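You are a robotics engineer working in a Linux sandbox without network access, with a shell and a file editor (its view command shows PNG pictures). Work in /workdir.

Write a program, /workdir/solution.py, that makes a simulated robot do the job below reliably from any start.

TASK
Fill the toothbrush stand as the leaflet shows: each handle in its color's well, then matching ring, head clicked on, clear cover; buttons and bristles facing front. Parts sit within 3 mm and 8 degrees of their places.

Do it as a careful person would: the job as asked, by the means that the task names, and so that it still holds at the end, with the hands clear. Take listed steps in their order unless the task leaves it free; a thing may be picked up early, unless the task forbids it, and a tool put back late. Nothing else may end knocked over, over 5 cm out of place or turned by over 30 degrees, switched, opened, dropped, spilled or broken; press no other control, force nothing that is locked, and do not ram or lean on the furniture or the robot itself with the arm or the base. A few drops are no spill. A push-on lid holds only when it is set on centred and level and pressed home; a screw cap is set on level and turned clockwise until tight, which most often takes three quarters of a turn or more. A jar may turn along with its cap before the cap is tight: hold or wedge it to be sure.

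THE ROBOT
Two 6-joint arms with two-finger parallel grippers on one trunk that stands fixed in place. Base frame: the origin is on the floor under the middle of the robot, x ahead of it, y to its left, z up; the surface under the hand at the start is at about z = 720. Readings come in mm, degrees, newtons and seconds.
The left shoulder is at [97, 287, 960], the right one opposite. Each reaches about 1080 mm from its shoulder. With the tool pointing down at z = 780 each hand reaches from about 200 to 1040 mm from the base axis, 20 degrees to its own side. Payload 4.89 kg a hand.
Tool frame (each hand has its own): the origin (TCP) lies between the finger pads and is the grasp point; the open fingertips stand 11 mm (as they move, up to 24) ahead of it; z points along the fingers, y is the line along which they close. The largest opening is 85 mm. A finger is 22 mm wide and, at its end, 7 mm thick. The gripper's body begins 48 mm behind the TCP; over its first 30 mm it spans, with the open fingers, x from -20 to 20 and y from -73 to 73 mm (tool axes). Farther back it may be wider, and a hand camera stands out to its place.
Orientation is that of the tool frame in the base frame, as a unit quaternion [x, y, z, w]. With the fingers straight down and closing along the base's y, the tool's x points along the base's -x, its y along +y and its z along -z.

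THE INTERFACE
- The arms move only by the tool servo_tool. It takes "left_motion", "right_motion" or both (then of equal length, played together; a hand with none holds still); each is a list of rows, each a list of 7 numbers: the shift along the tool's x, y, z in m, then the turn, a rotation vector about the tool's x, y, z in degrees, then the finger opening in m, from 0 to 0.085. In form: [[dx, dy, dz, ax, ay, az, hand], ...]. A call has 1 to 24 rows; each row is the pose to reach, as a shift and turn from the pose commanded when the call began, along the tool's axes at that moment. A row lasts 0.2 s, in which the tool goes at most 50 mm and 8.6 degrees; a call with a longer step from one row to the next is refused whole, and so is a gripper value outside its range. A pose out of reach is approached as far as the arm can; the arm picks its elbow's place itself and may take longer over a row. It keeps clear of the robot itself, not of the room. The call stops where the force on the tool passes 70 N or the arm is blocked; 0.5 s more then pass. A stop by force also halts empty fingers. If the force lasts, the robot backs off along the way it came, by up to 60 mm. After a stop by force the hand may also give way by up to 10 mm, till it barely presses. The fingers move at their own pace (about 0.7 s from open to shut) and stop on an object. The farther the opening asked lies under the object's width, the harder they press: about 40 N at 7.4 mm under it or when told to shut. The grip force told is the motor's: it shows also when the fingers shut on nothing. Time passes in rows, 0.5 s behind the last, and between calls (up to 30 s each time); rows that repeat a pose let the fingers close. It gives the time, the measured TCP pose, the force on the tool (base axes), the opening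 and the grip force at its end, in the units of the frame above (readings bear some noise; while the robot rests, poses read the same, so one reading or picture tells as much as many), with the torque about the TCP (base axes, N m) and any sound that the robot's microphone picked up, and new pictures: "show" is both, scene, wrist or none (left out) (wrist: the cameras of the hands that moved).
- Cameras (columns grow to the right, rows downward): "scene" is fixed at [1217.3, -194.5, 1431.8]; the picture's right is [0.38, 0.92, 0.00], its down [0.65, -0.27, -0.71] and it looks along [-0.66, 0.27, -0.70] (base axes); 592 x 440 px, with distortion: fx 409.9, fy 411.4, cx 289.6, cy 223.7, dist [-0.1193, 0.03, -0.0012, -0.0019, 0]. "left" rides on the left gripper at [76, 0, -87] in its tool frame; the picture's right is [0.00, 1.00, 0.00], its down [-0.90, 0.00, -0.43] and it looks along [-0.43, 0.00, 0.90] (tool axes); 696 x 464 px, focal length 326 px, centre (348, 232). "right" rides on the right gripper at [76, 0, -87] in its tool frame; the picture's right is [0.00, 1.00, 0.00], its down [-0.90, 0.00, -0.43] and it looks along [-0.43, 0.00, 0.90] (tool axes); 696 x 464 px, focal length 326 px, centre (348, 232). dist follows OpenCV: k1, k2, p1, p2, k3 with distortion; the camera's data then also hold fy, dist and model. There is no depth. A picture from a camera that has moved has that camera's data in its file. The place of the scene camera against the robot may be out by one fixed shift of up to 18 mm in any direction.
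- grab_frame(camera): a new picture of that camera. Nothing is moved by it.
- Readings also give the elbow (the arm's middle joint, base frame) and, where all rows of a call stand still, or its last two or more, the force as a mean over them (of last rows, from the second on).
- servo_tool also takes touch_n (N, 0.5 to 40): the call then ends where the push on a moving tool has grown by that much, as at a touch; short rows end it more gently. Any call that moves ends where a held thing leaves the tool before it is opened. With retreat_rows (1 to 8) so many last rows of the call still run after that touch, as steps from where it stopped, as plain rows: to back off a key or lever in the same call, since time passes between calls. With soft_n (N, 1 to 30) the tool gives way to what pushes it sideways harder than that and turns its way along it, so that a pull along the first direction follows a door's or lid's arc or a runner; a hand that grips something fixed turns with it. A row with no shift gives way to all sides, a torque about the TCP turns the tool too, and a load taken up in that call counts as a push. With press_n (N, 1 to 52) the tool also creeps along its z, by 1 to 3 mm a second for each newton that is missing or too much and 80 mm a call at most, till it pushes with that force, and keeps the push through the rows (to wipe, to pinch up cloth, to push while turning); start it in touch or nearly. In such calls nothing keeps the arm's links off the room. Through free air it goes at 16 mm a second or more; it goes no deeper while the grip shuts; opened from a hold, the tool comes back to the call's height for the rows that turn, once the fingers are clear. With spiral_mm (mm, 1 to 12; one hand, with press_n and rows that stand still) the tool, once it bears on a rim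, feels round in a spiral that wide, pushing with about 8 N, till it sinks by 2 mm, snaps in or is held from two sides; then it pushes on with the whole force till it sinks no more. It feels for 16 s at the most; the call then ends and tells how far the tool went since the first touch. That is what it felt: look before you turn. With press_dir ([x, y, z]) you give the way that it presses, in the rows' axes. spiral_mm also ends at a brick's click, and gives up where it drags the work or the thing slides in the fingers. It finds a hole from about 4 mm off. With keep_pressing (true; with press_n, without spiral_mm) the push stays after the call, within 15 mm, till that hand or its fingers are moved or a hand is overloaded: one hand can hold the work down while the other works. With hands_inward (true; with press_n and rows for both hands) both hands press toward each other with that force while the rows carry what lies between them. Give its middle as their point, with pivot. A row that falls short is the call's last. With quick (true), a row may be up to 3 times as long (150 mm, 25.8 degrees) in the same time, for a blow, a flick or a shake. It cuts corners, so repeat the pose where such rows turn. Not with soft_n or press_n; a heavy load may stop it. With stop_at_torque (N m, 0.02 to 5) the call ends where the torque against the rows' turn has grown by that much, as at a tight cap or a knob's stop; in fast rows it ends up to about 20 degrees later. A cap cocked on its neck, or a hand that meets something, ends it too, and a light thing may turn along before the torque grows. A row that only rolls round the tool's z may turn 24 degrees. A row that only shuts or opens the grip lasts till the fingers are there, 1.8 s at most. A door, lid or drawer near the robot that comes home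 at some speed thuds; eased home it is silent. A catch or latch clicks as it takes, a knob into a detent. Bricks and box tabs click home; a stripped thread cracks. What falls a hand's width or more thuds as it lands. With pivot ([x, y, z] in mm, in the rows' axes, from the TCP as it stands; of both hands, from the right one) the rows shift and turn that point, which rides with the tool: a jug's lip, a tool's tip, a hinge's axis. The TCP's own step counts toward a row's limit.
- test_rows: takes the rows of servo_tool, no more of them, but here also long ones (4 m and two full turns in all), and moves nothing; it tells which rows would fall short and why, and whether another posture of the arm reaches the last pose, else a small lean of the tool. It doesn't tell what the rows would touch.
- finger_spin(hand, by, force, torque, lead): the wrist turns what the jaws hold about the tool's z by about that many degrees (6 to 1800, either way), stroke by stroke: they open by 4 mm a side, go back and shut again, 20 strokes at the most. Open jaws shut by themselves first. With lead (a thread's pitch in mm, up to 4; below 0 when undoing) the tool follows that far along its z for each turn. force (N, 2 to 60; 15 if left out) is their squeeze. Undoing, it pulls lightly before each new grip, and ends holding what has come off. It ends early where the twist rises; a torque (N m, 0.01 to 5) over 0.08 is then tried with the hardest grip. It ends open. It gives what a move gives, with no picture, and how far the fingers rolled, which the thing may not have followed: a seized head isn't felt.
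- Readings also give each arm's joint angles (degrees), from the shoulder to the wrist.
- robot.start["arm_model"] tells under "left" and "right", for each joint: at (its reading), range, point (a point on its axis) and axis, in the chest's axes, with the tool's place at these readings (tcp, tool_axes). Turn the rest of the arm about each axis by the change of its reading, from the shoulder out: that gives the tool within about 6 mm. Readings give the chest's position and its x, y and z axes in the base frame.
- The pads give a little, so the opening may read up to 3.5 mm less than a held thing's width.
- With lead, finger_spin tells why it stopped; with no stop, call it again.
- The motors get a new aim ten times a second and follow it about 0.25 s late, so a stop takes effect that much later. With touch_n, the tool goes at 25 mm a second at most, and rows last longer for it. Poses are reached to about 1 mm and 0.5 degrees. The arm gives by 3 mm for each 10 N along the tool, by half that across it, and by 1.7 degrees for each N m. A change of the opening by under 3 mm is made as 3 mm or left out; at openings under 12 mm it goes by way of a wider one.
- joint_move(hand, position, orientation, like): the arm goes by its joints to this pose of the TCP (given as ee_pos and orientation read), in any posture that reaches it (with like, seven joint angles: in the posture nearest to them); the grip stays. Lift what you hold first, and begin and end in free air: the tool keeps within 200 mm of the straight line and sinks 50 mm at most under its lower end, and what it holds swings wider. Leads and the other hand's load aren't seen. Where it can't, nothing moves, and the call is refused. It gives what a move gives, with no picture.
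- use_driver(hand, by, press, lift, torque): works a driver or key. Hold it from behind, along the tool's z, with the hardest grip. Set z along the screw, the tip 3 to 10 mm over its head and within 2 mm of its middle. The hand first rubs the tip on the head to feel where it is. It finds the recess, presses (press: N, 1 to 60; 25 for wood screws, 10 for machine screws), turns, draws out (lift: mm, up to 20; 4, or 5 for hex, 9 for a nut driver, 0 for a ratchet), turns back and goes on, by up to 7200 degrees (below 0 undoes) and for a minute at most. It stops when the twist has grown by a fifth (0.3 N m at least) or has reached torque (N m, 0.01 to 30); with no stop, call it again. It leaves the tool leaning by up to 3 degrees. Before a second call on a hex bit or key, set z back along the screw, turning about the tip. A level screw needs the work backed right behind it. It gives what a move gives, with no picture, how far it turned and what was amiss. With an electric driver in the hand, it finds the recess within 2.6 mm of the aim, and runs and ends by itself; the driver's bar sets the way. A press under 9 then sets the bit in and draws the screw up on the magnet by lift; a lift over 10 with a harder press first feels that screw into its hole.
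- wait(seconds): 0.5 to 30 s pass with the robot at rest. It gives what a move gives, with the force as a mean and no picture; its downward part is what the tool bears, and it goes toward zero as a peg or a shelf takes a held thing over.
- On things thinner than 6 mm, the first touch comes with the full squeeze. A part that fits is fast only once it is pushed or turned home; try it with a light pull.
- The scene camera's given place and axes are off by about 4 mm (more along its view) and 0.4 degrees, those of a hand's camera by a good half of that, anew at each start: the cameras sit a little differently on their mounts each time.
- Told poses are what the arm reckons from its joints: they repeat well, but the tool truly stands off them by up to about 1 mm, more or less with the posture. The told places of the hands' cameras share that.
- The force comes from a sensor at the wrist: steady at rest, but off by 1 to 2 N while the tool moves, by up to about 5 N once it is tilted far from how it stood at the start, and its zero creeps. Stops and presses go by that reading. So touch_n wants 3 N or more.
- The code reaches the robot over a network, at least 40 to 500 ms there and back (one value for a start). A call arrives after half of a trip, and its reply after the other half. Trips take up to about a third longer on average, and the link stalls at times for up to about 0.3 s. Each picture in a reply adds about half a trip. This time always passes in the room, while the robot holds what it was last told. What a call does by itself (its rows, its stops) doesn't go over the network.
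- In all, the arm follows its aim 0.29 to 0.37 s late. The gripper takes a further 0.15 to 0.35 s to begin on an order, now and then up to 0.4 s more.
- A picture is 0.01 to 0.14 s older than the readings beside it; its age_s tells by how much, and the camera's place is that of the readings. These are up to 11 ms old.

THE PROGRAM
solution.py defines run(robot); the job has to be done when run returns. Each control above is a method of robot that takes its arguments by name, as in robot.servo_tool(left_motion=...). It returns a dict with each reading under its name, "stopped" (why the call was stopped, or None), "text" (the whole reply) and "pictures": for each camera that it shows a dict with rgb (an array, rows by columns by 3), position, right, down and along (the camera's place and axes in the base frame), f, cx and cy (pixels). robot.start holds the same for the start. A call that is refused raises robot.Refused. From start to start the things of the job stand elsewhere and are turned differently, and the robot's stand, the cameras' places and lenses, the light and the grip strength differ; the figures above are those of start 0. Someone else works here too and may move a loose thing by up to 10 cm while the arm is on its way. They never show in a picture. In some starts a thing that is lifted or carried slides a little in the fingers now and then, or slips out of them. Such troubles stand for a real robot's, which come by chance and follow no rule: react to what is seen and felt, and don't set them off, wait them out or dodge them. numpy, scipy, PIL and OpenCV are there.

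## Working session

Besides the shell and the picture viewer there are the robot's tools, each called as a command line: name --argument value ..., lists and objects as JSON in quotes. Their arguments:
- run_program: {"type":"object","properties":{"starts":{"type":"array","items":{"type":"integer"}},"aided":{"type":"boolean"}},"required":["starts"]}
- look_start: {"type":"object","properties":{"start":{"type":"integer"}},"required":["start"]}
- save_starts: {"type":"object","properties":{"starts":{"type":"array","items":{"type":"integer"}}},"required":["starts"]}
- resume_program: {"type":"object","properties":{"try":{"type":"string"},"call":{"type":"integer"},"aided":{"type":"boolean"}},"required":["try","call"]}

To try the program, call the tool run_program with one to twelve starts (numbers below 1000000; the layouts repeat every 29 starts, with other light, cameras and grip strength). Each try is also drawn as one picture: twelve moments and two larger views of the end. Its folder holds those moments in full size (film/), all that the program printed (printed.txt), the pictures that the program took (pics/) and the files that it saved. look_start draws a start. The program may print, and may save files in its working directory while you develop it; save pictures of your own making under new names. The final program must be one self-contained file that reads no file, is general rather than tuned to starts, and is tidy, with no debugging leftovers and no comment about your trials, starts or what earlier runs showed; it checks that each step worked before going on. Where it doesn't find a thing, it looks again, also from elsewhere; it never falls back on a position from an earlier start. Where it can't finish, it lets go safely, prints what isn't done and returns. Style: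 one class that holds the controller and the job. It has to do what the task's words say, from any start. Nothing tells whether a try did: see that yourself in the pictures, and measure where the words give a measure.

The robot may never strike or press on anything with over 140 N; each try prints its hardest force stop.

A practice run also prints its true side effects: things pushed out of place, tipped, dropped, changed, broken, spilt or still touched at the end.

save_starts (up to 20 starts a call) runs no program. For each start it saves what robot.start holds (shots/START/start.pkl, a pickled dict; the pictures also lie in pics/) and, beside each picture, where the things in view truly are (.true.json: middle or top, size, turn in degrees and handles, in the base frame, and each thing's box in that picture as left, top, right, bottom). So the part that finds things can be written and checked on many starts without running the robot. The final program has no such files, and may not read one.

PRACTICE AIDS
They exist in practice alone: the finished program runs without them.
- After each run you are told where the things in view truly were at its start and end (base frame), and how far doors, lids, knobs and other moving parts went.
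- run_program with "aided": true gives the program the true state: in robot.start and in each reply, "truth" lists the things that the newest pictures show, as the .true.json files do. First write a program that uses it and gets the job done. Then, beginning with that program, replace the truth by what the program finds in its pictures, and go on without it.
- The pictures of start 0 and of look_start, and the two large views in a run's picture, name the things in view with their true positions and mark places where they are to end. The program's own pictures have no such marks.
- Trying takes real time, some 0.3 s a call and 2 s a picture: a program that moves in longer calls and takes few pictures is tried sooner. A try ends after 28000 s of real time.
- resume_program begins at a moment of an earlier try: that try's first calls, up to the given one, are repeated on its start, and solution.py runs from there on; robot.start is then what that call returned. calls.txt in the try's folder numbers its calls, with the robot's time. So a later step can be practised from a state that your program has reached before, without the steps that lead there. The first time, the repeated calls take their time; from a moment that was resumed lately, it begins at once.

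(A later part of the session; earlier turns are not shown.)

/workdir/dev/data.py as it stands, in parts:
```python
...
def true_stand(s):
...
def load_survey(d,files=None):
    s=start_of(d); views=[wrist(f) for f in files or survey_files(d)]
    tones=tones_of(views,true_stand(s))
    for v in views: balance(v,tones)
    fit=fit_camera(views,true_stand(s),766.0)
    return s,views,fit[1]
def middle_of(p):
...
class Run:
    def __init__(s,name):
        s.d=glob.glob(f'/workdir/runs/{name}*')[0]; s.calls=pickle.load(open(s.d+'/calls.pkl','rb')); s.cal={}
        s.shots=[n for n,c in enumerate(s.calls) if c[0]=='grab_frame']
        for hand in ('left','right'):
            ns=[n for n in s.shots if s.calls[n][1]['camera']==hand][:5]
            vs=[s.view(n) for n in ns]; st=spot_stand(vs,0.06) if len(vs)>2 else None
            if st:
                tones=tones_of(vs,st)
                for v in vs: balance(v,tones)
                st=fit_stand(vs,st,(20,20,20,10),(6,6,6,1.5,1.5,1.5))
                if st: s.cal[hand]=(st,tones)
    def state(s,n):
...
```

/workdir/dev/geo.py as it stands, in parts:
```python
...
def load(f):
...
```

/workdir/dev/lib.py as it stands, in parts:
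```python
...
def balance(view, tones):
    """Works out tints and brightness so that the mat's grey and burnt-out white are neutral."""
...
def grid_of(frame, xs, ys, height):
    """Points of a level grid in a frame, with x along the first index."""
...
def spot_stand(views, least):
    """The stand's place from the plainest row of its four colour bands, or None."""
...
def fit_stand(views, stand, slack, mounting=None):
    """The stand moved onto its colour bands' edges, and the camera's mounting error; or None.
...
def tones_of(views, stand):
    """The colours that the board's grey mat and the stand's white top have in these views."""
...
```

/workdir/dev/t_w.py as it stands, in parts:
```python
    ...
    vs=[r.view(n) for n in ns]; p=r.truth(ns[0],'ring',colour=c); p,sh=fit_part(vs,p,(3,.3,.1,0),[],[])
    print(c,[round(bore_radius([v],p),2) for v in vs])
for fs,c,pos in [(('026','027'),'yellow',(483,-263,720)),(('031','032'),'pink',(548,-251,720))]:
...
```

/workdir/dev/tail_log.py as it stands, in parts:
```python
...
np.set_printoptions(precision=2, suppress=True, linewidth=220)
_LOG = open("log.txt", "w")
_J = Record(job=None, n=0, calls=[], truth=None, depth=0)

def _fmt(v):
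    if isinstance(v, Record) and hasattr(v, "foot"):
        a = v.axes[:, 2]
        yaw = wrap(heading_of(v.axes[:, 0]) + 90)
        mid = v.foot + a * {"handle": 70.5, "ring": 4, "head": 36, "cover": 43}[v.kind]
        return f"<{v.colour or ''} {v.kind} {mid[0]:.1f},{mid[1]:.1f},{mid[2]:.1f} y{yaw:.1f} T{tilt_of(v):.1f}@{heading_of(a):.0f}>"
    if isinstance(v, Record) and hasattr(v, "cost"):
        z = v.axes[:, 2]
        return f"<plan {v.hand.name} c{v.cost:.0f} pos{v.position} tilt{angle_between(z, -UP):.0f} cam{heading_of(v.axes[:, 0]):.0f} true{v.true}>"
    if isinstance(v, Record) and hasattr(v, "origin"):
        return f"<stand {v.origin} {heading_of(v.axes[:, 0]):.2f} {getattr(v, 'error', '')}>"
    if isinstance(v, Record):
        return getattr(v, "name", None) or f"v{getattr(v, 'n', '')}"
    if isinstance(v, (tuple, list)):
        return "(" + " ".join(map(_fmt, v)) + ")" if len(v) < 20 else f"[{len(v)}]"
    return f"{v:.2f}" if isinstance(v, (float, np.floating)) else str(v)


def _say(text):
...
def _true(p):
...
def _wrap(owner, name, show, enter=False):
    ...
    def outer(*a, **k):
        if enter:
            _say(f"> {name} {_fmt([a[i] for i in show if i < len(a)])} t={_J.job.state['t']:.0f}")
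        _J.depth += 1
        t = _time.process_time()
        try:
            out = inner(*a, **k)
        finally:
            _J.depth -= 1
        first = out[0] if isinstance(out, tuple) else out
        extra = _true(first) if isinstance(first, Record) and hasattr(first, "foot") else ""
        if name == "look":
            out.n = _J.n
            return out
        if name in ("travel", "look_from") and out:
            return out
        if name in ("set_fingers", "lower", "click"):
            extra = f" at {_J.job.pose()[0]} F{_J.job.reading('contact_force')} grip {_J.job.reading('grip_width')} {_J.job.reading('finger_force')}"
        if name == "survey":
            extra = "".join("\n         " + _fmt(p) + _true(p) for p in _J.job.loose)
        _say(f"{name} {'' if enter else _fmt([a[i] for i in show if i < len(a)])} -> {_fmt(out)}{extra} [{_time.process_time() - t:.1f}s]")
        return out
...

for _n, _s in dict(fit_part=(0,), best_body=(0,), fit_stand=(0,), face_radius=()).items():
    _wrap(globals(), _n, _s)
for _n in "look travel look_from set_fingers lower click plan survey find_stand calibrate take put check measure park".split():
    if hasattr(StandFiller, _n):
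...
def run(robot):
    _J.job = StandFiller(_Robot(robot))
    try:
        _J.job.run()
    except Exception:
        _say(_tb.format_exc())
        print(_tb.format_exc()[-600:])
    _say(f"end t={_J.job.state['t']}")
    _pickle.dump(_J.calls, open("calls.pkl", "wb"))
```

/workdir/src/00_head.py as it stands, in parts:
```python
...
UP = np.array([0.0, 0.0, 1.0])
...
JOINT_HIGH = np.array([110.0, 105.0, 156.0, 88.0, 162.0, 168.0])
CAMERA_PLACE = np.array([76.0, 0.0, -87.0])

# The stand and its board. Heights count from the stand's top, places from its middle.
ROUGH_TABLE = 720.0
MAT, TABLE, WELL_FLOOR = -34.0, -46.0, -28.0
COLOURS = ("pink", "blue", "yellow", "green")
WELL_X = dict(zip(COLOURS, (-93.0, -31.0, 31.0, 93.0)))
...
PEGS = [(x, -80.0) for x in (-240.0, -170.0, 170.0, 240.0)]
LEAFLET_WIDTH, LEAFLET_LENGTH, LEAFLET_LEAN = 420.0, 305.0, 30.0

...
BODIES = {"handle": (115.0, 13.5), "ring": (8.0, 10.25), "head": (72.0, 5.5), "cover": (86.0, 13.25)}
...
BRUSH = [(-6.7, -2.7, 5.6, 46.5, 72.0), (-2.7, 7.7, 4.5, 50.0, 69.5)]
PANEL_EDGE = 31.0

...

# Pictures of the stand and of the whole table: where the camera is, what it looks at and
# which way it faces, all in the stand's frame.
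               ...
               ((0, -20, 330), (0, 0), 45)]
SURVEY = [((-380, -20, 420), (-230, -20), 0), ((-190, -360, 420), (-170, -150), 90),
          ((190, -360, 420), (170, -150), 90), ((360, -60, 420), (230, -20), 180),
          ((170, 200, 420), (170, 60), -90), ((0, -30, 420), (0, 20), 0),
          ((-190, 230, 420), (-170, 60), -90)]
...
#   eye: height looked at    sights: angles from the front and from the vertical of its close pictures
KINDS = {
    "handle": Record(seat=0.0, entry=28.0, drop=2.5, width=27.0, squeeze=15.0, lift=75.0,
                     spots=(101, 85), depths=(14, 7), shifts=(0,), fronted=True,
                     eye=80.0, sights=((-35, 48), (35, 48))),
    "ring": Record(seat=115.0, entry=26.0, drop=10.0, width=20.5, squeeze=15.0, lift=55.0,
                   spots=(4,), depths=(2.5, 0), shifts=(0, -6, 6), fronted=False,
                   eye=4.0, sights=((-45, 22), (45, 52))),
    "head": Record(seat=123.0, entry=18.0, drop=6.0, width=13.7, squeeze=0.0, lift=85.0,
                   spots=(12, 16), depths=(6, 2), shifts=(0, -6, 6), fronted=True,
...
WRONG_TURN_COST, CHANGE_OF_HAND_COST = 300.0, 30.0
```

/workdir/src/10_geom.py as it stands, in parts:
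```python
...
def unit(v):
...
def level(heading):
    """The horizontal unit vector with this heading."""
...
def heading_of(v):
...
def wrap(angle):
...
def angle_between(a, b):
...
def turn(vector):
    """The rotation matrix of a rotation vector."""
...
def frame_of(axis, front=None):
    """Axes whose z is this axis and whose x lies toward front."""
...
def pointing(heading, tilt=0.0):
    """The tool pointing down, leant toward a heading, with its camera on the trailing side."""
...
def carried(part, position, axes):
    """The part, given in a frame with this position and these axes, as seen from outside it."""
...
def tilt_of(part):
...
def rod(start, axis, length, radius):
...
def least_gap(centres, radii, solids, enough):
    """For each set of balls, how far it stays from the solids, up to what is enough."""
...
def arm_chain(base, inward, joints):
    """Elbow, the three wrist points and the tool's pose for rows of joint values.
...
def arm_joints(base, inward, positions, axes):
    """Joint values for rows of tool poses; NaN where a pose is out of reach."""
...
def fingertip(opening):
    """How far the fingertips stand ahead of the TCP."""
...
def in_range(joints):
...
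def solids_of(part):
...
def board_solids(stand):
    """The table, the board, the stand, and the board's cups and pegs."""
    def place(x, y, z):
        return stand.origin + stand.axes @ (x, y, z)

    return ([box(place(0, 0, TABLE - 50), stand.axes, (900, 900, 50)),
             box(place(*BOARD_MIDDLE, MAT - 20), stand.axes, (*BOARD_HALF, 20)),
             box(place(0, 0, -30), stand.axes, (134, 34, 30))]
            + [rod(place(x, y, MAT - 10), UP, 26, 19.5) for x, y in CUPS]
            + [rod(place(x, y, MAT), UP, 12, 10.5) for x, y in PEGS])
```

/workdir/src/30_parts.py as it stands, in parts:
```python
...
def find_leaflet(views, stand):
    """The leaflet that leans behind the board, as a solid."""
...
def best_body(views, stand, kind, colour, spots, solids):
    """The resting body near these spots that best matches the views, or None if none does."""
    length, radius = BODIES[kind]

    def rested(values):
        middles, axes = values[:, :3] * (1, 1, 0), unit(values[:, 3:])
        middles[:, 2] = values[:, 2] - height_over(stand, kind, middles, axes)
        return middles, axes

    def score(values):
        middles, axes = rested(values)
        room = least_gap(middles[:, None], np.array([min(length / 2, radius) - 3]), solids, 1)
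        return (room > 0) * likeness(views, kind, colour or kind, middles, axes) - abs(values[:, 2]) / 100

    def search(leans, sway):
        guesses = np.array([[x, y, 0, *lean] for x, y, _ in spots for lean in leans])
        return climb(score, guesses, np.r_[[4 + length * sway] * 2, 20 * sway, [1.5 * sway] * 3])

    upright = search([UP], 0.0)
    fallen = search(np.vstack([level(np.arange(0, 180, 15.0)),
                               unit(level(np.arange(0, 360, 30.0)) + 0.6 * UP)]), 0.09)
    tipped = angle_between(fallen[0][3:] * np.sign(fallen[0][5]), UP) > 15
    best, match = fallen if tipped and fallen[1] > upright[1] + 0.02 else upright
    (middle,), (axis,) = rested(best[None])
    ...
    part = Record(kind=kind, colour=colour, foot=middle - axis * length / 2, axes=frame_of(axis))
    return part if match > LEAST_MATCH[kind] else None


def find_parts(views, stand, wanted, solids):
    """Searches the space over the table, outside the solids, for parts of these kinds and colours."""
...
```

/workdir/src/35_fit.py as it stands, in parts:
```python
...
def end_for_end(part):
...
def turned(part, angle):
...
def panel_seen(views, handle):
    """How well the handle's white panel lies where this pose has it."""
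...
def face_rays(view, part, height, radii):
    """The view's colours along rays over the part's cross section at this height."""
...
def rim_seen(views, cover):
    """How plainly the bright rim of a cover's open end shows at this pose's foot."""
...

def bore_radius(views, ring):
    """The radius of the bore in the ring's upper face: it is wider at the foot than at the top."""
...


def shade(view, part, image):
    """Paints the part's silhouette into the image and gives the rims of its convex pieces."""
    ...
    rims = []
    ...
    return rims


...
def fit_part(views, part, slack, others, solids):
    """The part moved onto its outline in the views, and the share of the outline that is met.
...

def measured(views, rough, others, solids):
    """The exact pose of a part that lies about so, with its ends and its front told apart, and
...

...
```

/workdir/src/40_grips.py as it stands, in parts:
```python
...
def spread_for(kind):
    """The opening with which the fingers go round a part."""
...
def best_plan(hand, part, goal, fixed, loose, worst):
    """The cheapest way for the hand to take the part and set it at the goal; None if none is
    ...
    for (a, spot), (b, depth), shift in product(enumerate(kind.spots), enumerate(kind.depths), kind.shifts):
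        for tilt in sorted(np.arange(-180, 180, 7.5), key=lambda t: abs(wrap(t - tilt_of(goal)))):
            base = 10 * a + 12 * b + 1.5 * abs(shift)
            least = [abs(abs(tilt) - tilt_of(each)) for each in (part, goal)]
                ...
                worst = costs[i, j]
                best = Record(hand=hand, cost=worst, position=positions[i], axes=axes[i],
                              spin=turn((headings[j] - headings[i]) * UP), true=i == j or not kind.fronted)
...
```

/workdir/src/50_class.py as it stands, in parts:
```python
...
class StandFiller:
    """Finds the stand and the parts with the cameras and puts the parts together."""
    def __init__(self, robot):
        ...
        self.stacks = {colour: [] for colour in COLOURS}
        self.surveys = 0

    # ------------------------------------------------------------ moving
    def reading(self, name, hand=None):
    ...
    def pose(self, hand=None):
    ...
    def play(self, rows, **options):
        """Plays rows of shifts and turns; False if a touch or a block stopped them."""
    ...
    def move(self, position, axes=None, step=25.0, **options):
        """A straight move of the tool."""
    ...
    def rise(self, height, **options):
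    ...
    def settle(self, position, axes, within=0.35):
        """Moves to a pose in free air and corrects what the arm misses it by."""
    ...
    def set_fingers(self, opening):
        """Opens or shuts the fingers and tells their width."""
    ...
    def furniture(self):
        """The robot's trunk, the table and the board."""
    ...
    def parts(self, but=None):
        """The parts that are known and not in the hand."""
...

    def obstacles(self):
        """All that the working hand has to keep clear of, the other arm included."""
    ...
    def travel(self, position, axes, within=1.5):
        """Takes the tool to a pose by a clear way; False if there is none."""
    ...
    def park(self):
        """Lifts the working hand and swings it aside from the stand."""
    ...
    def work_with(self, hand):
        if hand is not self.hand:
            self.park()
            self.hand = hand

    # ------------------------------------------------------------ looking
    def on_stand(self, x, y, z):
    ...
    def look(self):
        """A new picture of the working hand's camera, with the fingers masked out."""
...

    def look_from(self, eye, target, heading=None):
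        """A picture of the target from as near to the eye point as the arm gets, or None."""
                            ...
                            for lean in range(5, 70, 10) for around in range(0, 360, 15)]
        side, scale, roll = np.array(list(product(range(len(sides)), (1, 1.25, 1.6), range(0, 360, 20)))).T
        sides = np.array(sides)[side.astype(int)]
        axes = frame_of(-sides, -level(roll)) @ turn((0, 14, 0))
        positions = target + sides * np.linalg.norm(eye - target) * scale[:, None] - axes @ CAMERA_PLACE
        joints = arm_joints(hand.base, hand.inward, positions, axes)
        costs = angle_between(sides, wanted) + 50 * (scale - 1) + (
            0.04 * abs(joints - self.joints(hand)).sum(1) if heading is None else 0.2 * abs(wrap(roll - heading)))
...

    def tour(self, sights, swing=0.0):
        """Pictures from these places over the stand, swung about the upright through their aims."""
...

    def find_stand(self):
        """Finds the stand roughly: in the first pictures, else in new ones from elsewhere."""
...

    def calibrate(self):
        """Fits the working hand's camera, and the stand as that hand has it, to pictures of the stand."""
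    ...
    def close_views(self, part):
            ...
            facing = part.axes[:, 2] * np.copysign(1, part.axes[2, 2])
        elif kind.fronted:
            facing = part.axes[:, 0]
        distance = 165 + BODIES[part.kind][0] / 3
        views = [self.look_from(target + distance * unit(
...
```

```bash
cd /workdir; python - <<'E'
p='src/35_fit.py'; s=open(p).read()
i=s.index('def bore_radius'); j=s.index('def shade')
s=s[:i]+'''def bore_reversed(views, ring):
    """Above zero if the ring's bore, which is wider at its foot, shows that it lies the other way."""
    radii, score = np.arange(3.6, 8.3, 0.2), 0.0
    for view in views:
        facing = unit(view.position - ring.foot) @ ring.axes[:, 2]
        rays = face_rays(view, ring, 8.0 * (facing > 0), radii)
        if len(rays) and abs(facing) > 0.4:
            slopes = np.linalg.norm(np.diff(rays, axis=1), axis=-1) ** 4 + 1e-6
            score += facing * (np.mean(slopes @ (radii[1:] - 0.1) / slopes.sum(1)) - MEAN_BORE)
    return score


'''+s[j:]
i=s.index('def measured')
s=s[:i]+'''def measured(views, rough, seated, others, solids):
    """The exact pose of a part that lies about so, with its ends and its front told apart, and
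    the share of its outline that is met."""
    def fitted(start):
        return fit_part(views, start, slack, others, solids)

    upright = tilt_of(rough) < 10 or tilt_of(rough) > 170
    slack = (1.5, 2, 0.7, 15) if seated else (3, 0.2, 0.05, 15) if upright else (3, 3, 8, 15)
    ends = [rough] if upright else [rough, end_for_end(rough)]
    if rough.kind == "head":
        rough, _ = max((fitted(turned(end, angle)) for end in ends for angle in range(0, 360, 60)),
                       key=lambda fit: fit[1])
    elif rough.kind == "handle":
        rough = max((turned(end, angle) for end in ends for angle in range(0, 360, 6)),
                    key=lambda handle: panel_seen(views, handle))
    part, share = fitted(rough)
    if not seated and (part.kind == "ring" and bore_reversed(views, part) > 0.02 or part.kind == "cover"
                       and rim_seen(views, end_for_end(part)) > rim_seen(views, part) + 10 * upright):
        return fitted(end_for_end(part))
    return part, share
'''
open(p,'w').write(s)

p='src/00_head.py'; s=open(p).read()
s=s.replace("PANEL_EDGE = 31.0","PANEL_EDGE, MEAN_BORE = 31.0, 5.96")
s=s.replace("LEAFLET_WIDTH,","PINS = [(x, -100.0) for x in (-90.0, -30.0, 30.0, 90.0)]\nLEAFLET_WIDTH,")
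i=s.index('# Pictures of the stand and'); j=s.index('SURVEY =')
s=s[:i]+"# Pictures of the whole table: where the camera is, what it looks at and which way it faces.\n"+s[j:]
s=s.replace("drop=6.0, width=13.7","drop=15.0, width=13.7")
s+="CLOSE_ENOUGH, TRUE_ENOUGH = 2.5, 4.5\n"
open(p,'w').write(s)

p='src/10_geom.py'; s=open(p).read()
s=s.replace("for x, y in PEGS])","for x, y in PEGS]\n            + [rod(place(x, y, MAT), UP, 18, 2) for x, y in PINS])").replace("cups and pegs","cups, pegs and pins")
open(p,'w').write(s)

p='src/40_grips.py'; s=open(p).read()
s=s.replace("""            if kind.fronted:
                costs += facing[:, None] + wrong_turn
""","""            if kind.fronted:
                costs += facing[:, None] + wrong_turn * bool(goal.well)
""")
s=s.replace("best = Record(hand=hand, cost=worst,","best = Record(hand=hand, goal=goal, cost=worst,")
s=s.replace("""        for tilt in sorted(np.arange(-180, 180, 7.5), key=lambda t: abs(wrap(t - tilt_of(goal)))):
            base = 10 * a""","""        for tilt in sorted(np.arange(-180, 180, 7.5), key=lambda t: abs(abs(t) - tilt_of(goal))):
            base = goal.cost + 10 * a""")
open(p,'w').write(s)

p='src/50_class.py'; s=open(p).read()
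i=s.index('    def tour('); j=s.index('    def find_stand')
s=s[:i]+s[j:]
i=s.index('    def calibrate(')
s=s[:i]+'''    def over_stand(self, height):
        """Joint values that point the tool at the stand from this far, as upright as may be; or None."""
        hand = self.hand
        axes = np.array([pointing(heading_of(self.stand.origin - hand.base), tilt) for tilt in range(0, 50, 5)])
        joints = arm_joints(hand.base, hand.inward, self.stand.origin - height * axes[..., 2], axes)
        return next(iter(joints[in_range(joints) & (joints[:, 2] > 25)]), None)

    def feel_stand(self):
        """The height of the stand's top where the fingertips touch it, or None."""
        joints = self.over_stand(150)
        chain = arm_chain(self.hand.base, self.hand.inward, joints[None])
        start, axes = chain.position[0], chain.axes[0]
        self.set_fingers(14)
        if not self.travel(start, axes):
            return None
        corners = np.array(list(product((-11, 11), (-14, 14), [fingertip(14)]))) @ axes.T
        touching = self.stand.origin - corners[np.argmin(corners[:, 2])] * UP - corners.mean(0) * (1, 1, 0)
        felt = self.move(touching + 15 * UP, touch_n=8) and not self.move(touching - 8 * UP, step=2, touch_n=4)
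        position, axes = self.pose()
        self.move(start)
        self.set_fingers(85)
        return position[2] + corners[:, 2].min() if felt else None

    def calibrate(self):
        """Fits the working hand's camera, and the stand as that hand has it, to pictures between
        which only the wrist rolls, and to a touch."""
        hand, views = self.hand, []
        for height, rolls in ((270, (-120, 0, 120)), (150, (120, 0, -120))):
            joints = self.over_stand(height)
            for roll in rolls if joints is not None else ():
                chain = arm_chain(hand.base, hand.inward, np.r_[joints[:5], roll][None])
                if self.travel(chain.position[0], chain.axes[0], 8):
                    views.append(self.look())
        stand = spot_stand(views, 0.06)
        if not stand or len(views) < 4:
            return
        hand.tones = tones_of(views, stand)
        for view in views:
            balance(view, hand.tones)
        stand = fit_stand(views, stand, (20, 20, 20, 10), MOUNTING_SLACK)
        if stand:
            self.stand = stand
            height = self.feel_stand()
            if height:
                stand.origin[2] = height
                stand = fit_stand(views, stand, (5, 5, 0, 2), MOUNTING_SLACK) or stand
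            self.stand, hand.stand, hand.error = stand, stand, stand.error

    def track_stand(self, views):
        """If the stand has been shifted, shifts what is known of it and of the parts in it."""
        old, slack = self.hand.stand, (10, 10, 0, 3)
        new = fit_stand(views, old, slack)
        if not new:
            new = spot_stand(views, 0.06)
            new = new and fit_stand(views, Record(origin=np.r_[new.origin[:2], old.origin[2]], axes=new.axes), slack)
        if new and max(np.linalg.norm(new.origin - old.origin), 2 * angle_between(new.axes[0], old.axes[0])) > 2.5:
            axes = new.axes @ old.axes.T
            shift = new.origin - axes @ old.origin
            for stand in [hand.stand for hand in self.hands if hand.stand]:
                stand.origin, stand.axes = shift + axes @ stand.origin, axes @ stand.axes
            for stack in self.stacks.values():
                stack[:] = [carried(part, shift, axes) for part in stack]

    def survey(self):
        """Looks at the whole table, from other sides each time, and finds the parts not yet seated."""
        swing = (0, 70, -70, 180)[self.surveys % 4]
        self.surveys += 1
        self.set_fingers(85)
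        views = []
        for eye, aim, heading in SURVEY:
            target = self.on_stand(*aim, MAT)
            views.append(self.look_from(target + turn(swing * UP) @ (self.on_stand(*eye) - target), target,
                                        heading_of(self.stand.axes[:, 0]) + heading + swing))
        views = [view for view in views if view]
        if views:
            self.track_stand(views)
            self.leaflet = find_leaflet(views, self.stand) or self.leaflet
            wanted = [(kind, colour if kind in NAMED else None)
                      for kind in ("handle", "cover", "head", "ring") for colour in COLOURS
                      if all(part.kind != kind for part in self.stacks[colour])]
            self.loose = []
            self.loose = find_parts(views, self.stand, wanted, self.things())

    def close_views(self, part):
        """Two near pictures of a part."""
        kind = KINDS[part.kind]
        target = part.foot + kind.eye * part.axes[:, 2]
        facing = self.hand.base - target
        if 10 < tilt_of(part) < 170:
            facing = part.axes[:, 2] * np.copysign(1, part.axes[2, 2])
        elif kind.fronted:
            facing = part.axes[:, 0] if part.kind == "handle" else -self.stand.axes[:, 1]
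        distance = 165 + BODIES[part.kind][0] / 3
        views = [self.look_from(target + distance * unit(
            level(heading_of(facing) + around) * np.tan(np.radians(lean)) + UP), target, subject=part)
            for around, lean in kind.sights]
        return [view for view in views if view]

    def well_at(self, part):
        """The colour of the well in or over which the part is, or None."""
        return next((colour for colour, x in WELL_X.items()
                     if np.linalg.norm((self.on_stand(x, 0, 0) - part.foot)[:2]) < 10), None)

    def beside(self, part):
        """The known parts other than this one and those that it sits on."""
        well = self.well_at(part)
        return [other for other in self.parts(but=part) if not well or self.well_at(other) != well]

    def measure(self, part):
        """Goes near a part and notes its exact pose; False if it isn't about there."""
        views, seated, rough = self.close_views(part), bool(self.well_at(part)), part
        if views and not seated:
            spots = part.foot + part.axes[:, 2] * BODIES[part.kind][0] / 2 + [
                (x, y, 0) for x, y in product((-14, -7, 0, 7, 14), repeat=2)]
            rough = best_body(views, self.stand, part.kind, part.colour, spots, self.things(but=part))
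            if rough and rough.axes[:, 2] @ part.axes[:, 2] < -0.5:
                rough = end_for_end(rough)
        if not views or not rough:
            return False
        found, share = measured(views, rough, seated, self.beside(part), board_solids(self.stand))
        if share < (0.2 if seated else 0.35):
            return False
        part.foot, part.axes, self.measured = found.foot, found.axes, (part, self.hand)
        return True

    # ------------------------------------------------------------ taking and setting down

    def seat_for(self, kind, well):
        """Where a part of this kind belongs: in the well, or on the handle that stands in it."""
        stack, seat = self.stacks[well], KINDS[kind].seat
        foot = self.on_stand(WELL_X[well], 0, WELL_FLOOR + seat)
        if stack:
            foot[:2] = (stack[0].foot + seat * stack[0].axes[:, 2])[:2]
        return Record(kind=kind, colour=well if kind in NAMED else None, well=well, cost=0.0, foot=foot,
                      axes=self.stand.axes @ turn(-90 * UP), entry=KINDS[kind].entry, drop=KINDS[kind].drop)

    def rests_for(self, part):
        """Free places on the mat where the part can be stood up, or a ring be set on its edge,
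        to be taken again with another grip."""
        places = grid_of(self.stand, np.arange(-270, 271, 15.0), np.arange(-170, -69, 10.0), MAT).reshape(-1, 3)
        room = least_gap(places[:, None] + 10 * UP, np.zeros(1), self.things(but=part)[2:], 55)
        merit, rests = room - 0.04 * np.linalg.norm(places - (part.foot + self.stand.origin) / 2, axis=1), []
        for _ in range(3):
            place = places[np.argmax(merit)]
            merit[np.linalg.norm(places - place, axis=1) < 100] = -np.inf
            poses = [(place, np.eye(3), 0.0)]
            if part.kind == "ring" and tilt_of(part) > 100:
                poses = [(place + 10.25 * UP - 4 * level(heading), frame_of(level(heading)), 0.0)
                         for heading in range(0, 360, 45)]
            rests += [Record(kind=part.kind, colour=part.colour, well=None, cost=cost, foot=foot, axes=axes,
                             entry=5.0, drop=3.5) for foot, axes, cost in poses]
        return rests

    def plan(self, part, goals):
        """The best grip of either hand that brings the part to one of the goals, or None."""
        fixed, loose = self.furniture(), [self.leaflet] if self.leaflet else []
        for other in self.parts(but=part):
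            under = goals[0].well and self.well_at(other) == goals[0].well
            (fixed if under else loose).extend(solids_of(other))
        best, worst = None, 2 * WRONG_TURN_COST
        for hand in sorted(self.hands, key=lambda hand: hand is not self.hand):
            extra = CHANGE_OF_HAND_COST * (hand is not self.hand)
            for goal in goals if hand.stand else ():
                plan = best_plan(hand, part, goal, fixed, loose, worst - extra)
                if plan:
                    best, worst = plan, plan.cost + extra
        return best

    def holds(self, kind):
        kind = KINDS[kind]
        return (kind.width + kind.squeeze) / 2 < self.reading("grip_width") < kind.width + 3

    def hold_as(self, part):
        position, axes = self.pose()
        self.held = carried(part, -position @ axes, axes.T)

    def take(self, part, plan):
        """Grips the part and lifts it; False if it isn't where it was or isn't gripped."""
        kind = KINDS[part.kind]
        self.set_fingers(spread_for(part.kind))
        if not self.travel(part.foot + part.axes @ plan.position + kind.lift * UP, part.axes @ plan.axes):
            return False
        seen, share = fit_part([self.look()], part, (0.5, 0.05, 0.02, 0.1), self.beside(part),
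                               board_solids(self.stand))
        if share < (0.1 if self.well_at(part) else 0.3) or np.linalg.norm(seen.foot - part.foot) > 3:
            return False
        position, axes = seen.foot + seen.axes @ plan.position, seen.axes @ plan.axes
        clear = self.move(position + 5 * UP, axes, touch_n=7) and self.settle(position + 5 * UP, axes)
        if clear and not self.move(position, axes, touch_n=5):
            self.rise(1.5)
        if clear:
            self.set_fingers(kind.squeeze)
        if not (clear and self.holds(part.kind)):
            self.set_fingers(spread_for(part.kind))
            self.rise(kind.lift)
            return False
        self.hold_as(seen)
        self.held.foot[1] = 0.0
        self.held.axes = frame_of(unit(self.held.axes[:, 2] * (1, 0, 1)), self.held.axes[:, 0])
        self.loose = [other for other in self.loose if other is not part]
        self.rise(20, step=10)
        self.rise(max(kind.lift, bool(self.well_at(part)) * (kind.entry + 25)) - 20)
        return True

    def tool_for(self, goal):
        """The tool's pose that has the held part at the goal."""
        axes = goal.axes @ self.held.axes.T
        return goal.foot - axes @ self.held.foot, axes

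    def push(self):
        return self.reading("contact_force")[2]

    def aim(self, goal):
        """From one picture over the goal: how the part sits in the fingers, and where its seat is."""
        view, held = self.look(), carried(self.held, *self.pose())
        if held.kind in ("handle", "cover"):
            held, share = fit_part([view], held, (0.4, 0.6, 0.3, 0.1), [], [])
            if share > 0.3:
                self.hold_as(held)
        stack = self.stacks.get(goal.well)
        if stack:
            handle, share = fit_part([view], stack[0], (0.5, 0.05, 0.02, 0.1), self.parts(but=stack[0]) + [held],
                                     board_solids(self.stand))
            if share > 0.3:
                stack[0] = handle
                goal.foot = self.seat_for(goal.kind, goal.well).foot
        elif goal.well:
            stand = fit_stand([view], self.stand, (1, 1, 0, 0.1))
            if stand:
                goal.foot = stand.origin + stand.axes @ (WELL_X[goal.well], 0, WELL_FLOOR)

    def lower(self, goal):
        """Lowers the held part till it touches, and tells how high over the goal it is then."""
        position, axes = self.tool_for(goal)
        self.move(position + (goal.entry + 6) * UP, axes, touch_n=7)
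        if not self.state["stopped"] and self.settle(position + (goal.entry + 6) * UP, axes):
            self.move(position - 2 * UP, axes, step=5, touch_n=9 if goal.kind == "handle" else 5)
        return self.pose()[0][2] - position[2]

    def nudge(self, height):
        self.play([[*(height * UP) @ self.pose()[1], 0, 0, 0]] * 2)

    def click(self, goal):
        """Presses the held head down its shaft till it snaps, and eases off."""
        snapped = False
        for _ in range(16):
            self.nudge(-3 if self.push() < 40 else -1.5)
            snapped = "snap" in str(self.state["heard"])
            if snapped or self.push() > 55 or self.pose()[0][2] < self.tool_for(goal)[0][2] - 5:
                break
        for _ in range(8):
            if self.push() > 5:
                self.nudge(self.push() / 3)
        return snapped

    def put(self, goal, press=False):
        """Carries the held part to the goal and leaves it there; False if it doesn't get there."""
        position, axes = self.tool_for(goal)
        if not self.travel(position + (goal.entry + 25) * UP, axes):
            return False
        for _ in range(3):
            if not self.holds(goal.kind):
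                break
            self.aim(goal)
            height = self.lower(goal)
            if height < goal.drop and self.holds(goal.kind):
                if press and self.click(goal):
                    self.clicked.add(goal.well)
                self.let_go(goal)
                return True
            self.rise(goal.entry + 25 - height)
        return False

    def let_go(self, goal):
        """Opens the fingers and lifts them clear; the part is then a loose one at the goal."""
        self.set_fingers(KINDS[goal.kind].width + 7)
        self.held = None
        self.loose.append(carried(goal, np.zeros(3), np.eye(3)))
        self.rise(max(goal.entry + 25, KINDS[goal.kind].lift))

    def carry(self, part, plan):
        """Takes the part to the plan's goal, or back where it was if it won't go there."""
        goal = plan.goal
        goal.axes = goal.axes @ plan.spin
        back = Record(kind=part.kind, colour=part.colour, well=None, foot=part.foot, axes=part.axes,
                      entry=KINDS[part.kind].lift - 25, drop=np.inf)
        if not self.take(part, plan) or self.put(goal, goal.kind == "head" and goal.well and plan.true):
            return
        if not (self.holds(part.kind) and self.put(back)) and self.holds(part.kind):
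            self.move(self.pose()[0] * (1, 1, 0) + self.on_stand(0, 0, TABLE)[2] * UP, touch_n=5)
            self.let_go(carried(self.held, *self.pose()))
        self.held = None

    # ------------------------------------------------------------ the job

    def sits_right(self, part, seat):
        """Whether a measured part is on its seat, upright, and facing front if it has a front."""
        off = part.foot - seat.foot
        turned_by = angle_between(part.axes[:, 0], seat.axes[:, 0]) * KINDS[part.kind].fronted
        return (np.linalg.norm(off[:2]) < CLOSE_ENOUGH and abs(off[2]) < CLOSE_ENOUGH + 1
                and max(tilt_of(part), turned_by) < TRUE_ENOUGH)

    def fill(self, kind, well):
        """Gets a part of this kind onto its seat at this well, and sees that it sits right."""
        part, shunned = None, []
        for _ in range(12):
            seat = self.seat_for(kind, well)
            if not any(part is other for other in self.loose):
                fitting = [other for other in self.loose if other.kind == kind and other.colour == seat.colour
                           and not any(other is bad for bad in shunned)]
                part = min(fitting, key=lambda other: np.linalg.norm(other.foot - seat.foot), default=None)
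            if part is None or not self.measure(part):
                self.survey()
                self.loose += [carried(seat, np.zeros(3), np.eye(3))] * (part is None)
                continue
            if self.sits_right(part, seat) or well in self.clicked and kind == "head":
                self.loose = [other for other in self.loose if other is not part]
                self.stacks[well].append(part)
                return self.sits_right(part, seat)
            plan = self.plan(part, [seat]) or self.plan(part, self.rests_for(part))
            if plan is None:
                shunned.append(part)
                part = None
            elif plan.hand is not self.hand:
                self.work_with(plan.hand)
            else:
                known = len(self.loose)
                self.carry(part, plan)
                if len(self.loose) < known:
                    self.survey()
                elif not any(part is other for other in self.loose):
                    part = self.loose[-1]
        return False

    def run(self):
        if self.find_stand():
            for hand in sorted(self.hands, key=lambda hand: -np.linalg.norm(self.on_stand(0, -100, 0) - hand.base)):
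                self.work_with(hand)
                self.calibrate()
        ready = [hand for hand in self.hands if hand.stand]
        if not ready:
            print("Nothing is done: the stand was not found.")
            return
        self.work_with(self.hand if self.hand.stand else ready[0])
        self.survey()
        for count, kind in enumerate(KINDS):
            for well in COLOURS:
                if len(self.stacks[well]) != count or not self.fill(kind, well):
                    print(f"Not done: the {kind} at the {well} well.")
        self.park()


def run(robot):
    StandFiller(robot).run()
'''
s=s.replace("        self.surveys = 0\n","        self.clicked = set()\n        self.surveys = 0\n")
s=s.replace("part.foot, part.axes, self.measured = found.foot, found.axes, (part, self.hand)","part.foot, part.axes = found.foot, found.axes")
s=s.replace('''            self.park()
            self.hand = hand
''','''            self.park()
            self.hand, self.stand = hand, hand.stand or self.stand
''')
s=s.replace('''    def obstacles(self):''','''    def things(self, but=None):
        """The board with what stands on and round it, as solids."""
        solids = board_solids(self.stand) + ([self.leaflet] if self.leaflet else [])
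        return solids + [solid for part in self.parts(but) for solid in solids_of(part)]

    def obstacles(self):''')
s=s.replace("def look_from(self, eye, target, heading=None):","def look_from(self, eye, target, heading=None, subject=None):")
s=s.replace('''        side, scale, roll = np.array(list(product(range(len(sides)), (1, 1.25, 1.6), range(0, 360, 20)))).T
        sides = np.array(sides)[side.astype(int)]
''','''        side, scale, roll = np.array(list(product(range(len(sides)), (1, 1.25, 1.6), range(0, 360, 20)))).T
        rays = target + np.array(sides)[:, None] * np.arange(30, 200, 12.0)[:, None]
        screens = [solid for other in self.beside(subject) for solid in solids_of(other)] if subject else []
        screened = least_gap(rays, np.zeros(rays.shape[1]), screens, 18)[side.astype(int)] < 18
        sides = np.array(sides)[side.astype(int)]
''')
s=s.replace("costs = angle_between(sides, wanted) + 50 * (scale - 1) + (","costs = angle_between(sides, wanted) + 50 * (scale - 1) + 45 * screened + (")
open(p,'w').write(s)

p='src/00_head.py'; s=open(p).read()
s=s.replace("CAMERA_PLACE = np.array([76.0, 0.0, -87.0])\n","CAMERA_PLACE = np.array([76.0, 0.0, -87.0])\nMOUNTING_SLACK = (6, 6, 6, 1.5, 1.5, 1.5)\n")
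s=s.replace('KINDS = {\n','NAMED = ("handle", "ring")\nKINDS = {\n')
open(p,'w').write(s)
p='src/30_parts.py'; s=open(p).read()
s=s.replace("    return part if match","    if kind == \"handle\":\n        part = max((turned(part, angle) for angle in range(0, 360, 12)), key=lambda each: panel_seen(views, each))\n    return part if match")
open(p,'w').write(s)

p='dev/tail_log.py'; s=open(p).read()
s=s.replace('dict(fit_part=(0,), best_body=(0,), fit_stand=(0,), face_radius=())','dict(fit_part=(0,), measured=(0,), best_body=(), fit_stand=(), bore_reversed=(), rim_seen=())')
s=s.replace("take put check measure park","take put measure feel_stand aim")
s=s.replace('''        _J.depth += 1
        t =''','''        if name == "aim":
            _J.nominal = carried(_J.job.held, *_J.job.pose())
        quiet = _J.quiet
        _J.quiet = quiet or name in ("measured", "survey")
        _J.depth += 1
        t =''').replace('''            _J.depth -= 1
''','''            _J.depth -= 1
            _J.quiet = quiet
        if quiet and name in ("fit_part", "best_body"):
            return out
''').replace("depth=0)","depth=0, quiet=False)")
s=s.replace('''        if name == "survey":''','''        if name == "aim":
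            extra = f" nominal {_fmt(_J.nominal)}{_true(_J.nominal)} goal {a[1].foot}"
        if name == "survey":''')
s=s.replace('if name in ("travel", "look_from") and out:','if name in ("travel", "look_from", "measure") and out:')
s=s.replace('''    if isinstance(v, Record) and hasattr(v, "cost"):''','''    if isinstance(v, Record) and hasattr(v, "spin"):''').replace("true{v.true}>","true{v.true} well {v.goal.well}>")
s=s.replace('''    _say(f"end t=''','''    _say(f"real {_time.time() - _T0:.0f}")
    _say(f"end t=''').replace("_LOG = open","_T0 = _time.time()\n_LOG = open")
s=s.replace('''    _pickle.dump(_J.calls,''','''    _pickle.dump([(h.name, h.stand, h.tones) for h in _J.job.hands], open("hands.pkl", "wb"))
    _pickle.dump(_J.calls,''')
open(p,'w').write(s)

p='dev/data.py'; s=open(p).read()
s=s.replace("    fit=fit_camera(views,true_stand(s),766.0)\n    return s,views,fit[1]","    return s,views,fit_stand(views,true_stand(s),(20,20,0,5),MOUNTING_SLACK)")
s=s.replace("        for hand in ('left','right'):\n            ns=","        if os.path.exists(s.d+'/hands.pkl'):\n            s.cal={n:(st,t) for n,st,t in pickle.load(open(s.d+'/hands.pkl','rb')) if st}; return\n        for hand in ('left','right'):\n            ns=")
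open(p,'w').write(s)
E
./build.sh dev/tail_log.py; cd dev; python t_w.py 2>&1 | tail -8 ; sed -i 's/bore_radius/bore_reversed/g' t_w.py; python t_w.py | tail -20 | cut -c1-200
```

```text
1582 solution.py
Traceback (most recent call last):
  File "/workdir/dev/t_w.py", line 5, in <module>
    print(c,[round(bore_radius([v],p),2) for v in vs])
                   ^^^^^^^^^^^
NameError: name 'bore_radius' is not defined
yellow [np.float64(-0.19), np.float64(-0.15)]
green [np.float64(-0.16), np.float64(-0.14)]
yellow [ 484.12 -262.07  722.23] 0.8384615384615385 [np.float64(0.14), np.float64(0.18)]
pink [ 548.04 -251.22  722.23] 0.9772727272727273 [np.float64(-0.21), np.float64(-0.22)]
[ 0.06 -0.13 -0.83] 0.58 26.359535 -0.9586563
[ 0.12  0.09 -1.17] 0.93 80.0708 -2.6876678
[-0.7   1.81  0.93] 0.73 59.748856 0.2602539
[0.9  0.8  1.18] 0.89 80.7103 -1.0584335
[-0.75  0.58 -1.07] 0.88 55.854164 -0.70539856
[-0.23  1.48  0.34] 0.77 17.750164 -5.4093475
402 [ 1.3  -0.71 -1.36] 0.8948688573122248 0.7934782608695652
439 [1.33 1.47 0.71] 1.5066119908558713 0.9019607843137255
464 [3.55 1.45 1.26] 0.9305676758405843 0.8148148148148148
471 [2.15 1.78 1.1 ] 0.5690325738377289 0.8059701492537313
5 [2 T75/74 0.92 rim 4/0]
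10 [1 T89/90 0.84 rim -7/4] [2 T89/90 0.85 rim -8/6] [3 T83/90 0.80 rim -10/-12]
14 [4 T69/68 0.88 rim 8/-1] [2 T63/64 0.92 rim 9/1]
18 [1 T71/71 0.90 rim 3/3] [1 T86/86 0.87 rim 1/4] [1 T90/90 0.87 rim -2/15]
20 [1 T58/57 0.92 rim 5/-1] [1 T89/90 0.84 rim -4/5]
25 [1 T90/90 0.92 rim -2/5] [1 T90/90 0.87 rim -4/5]
```

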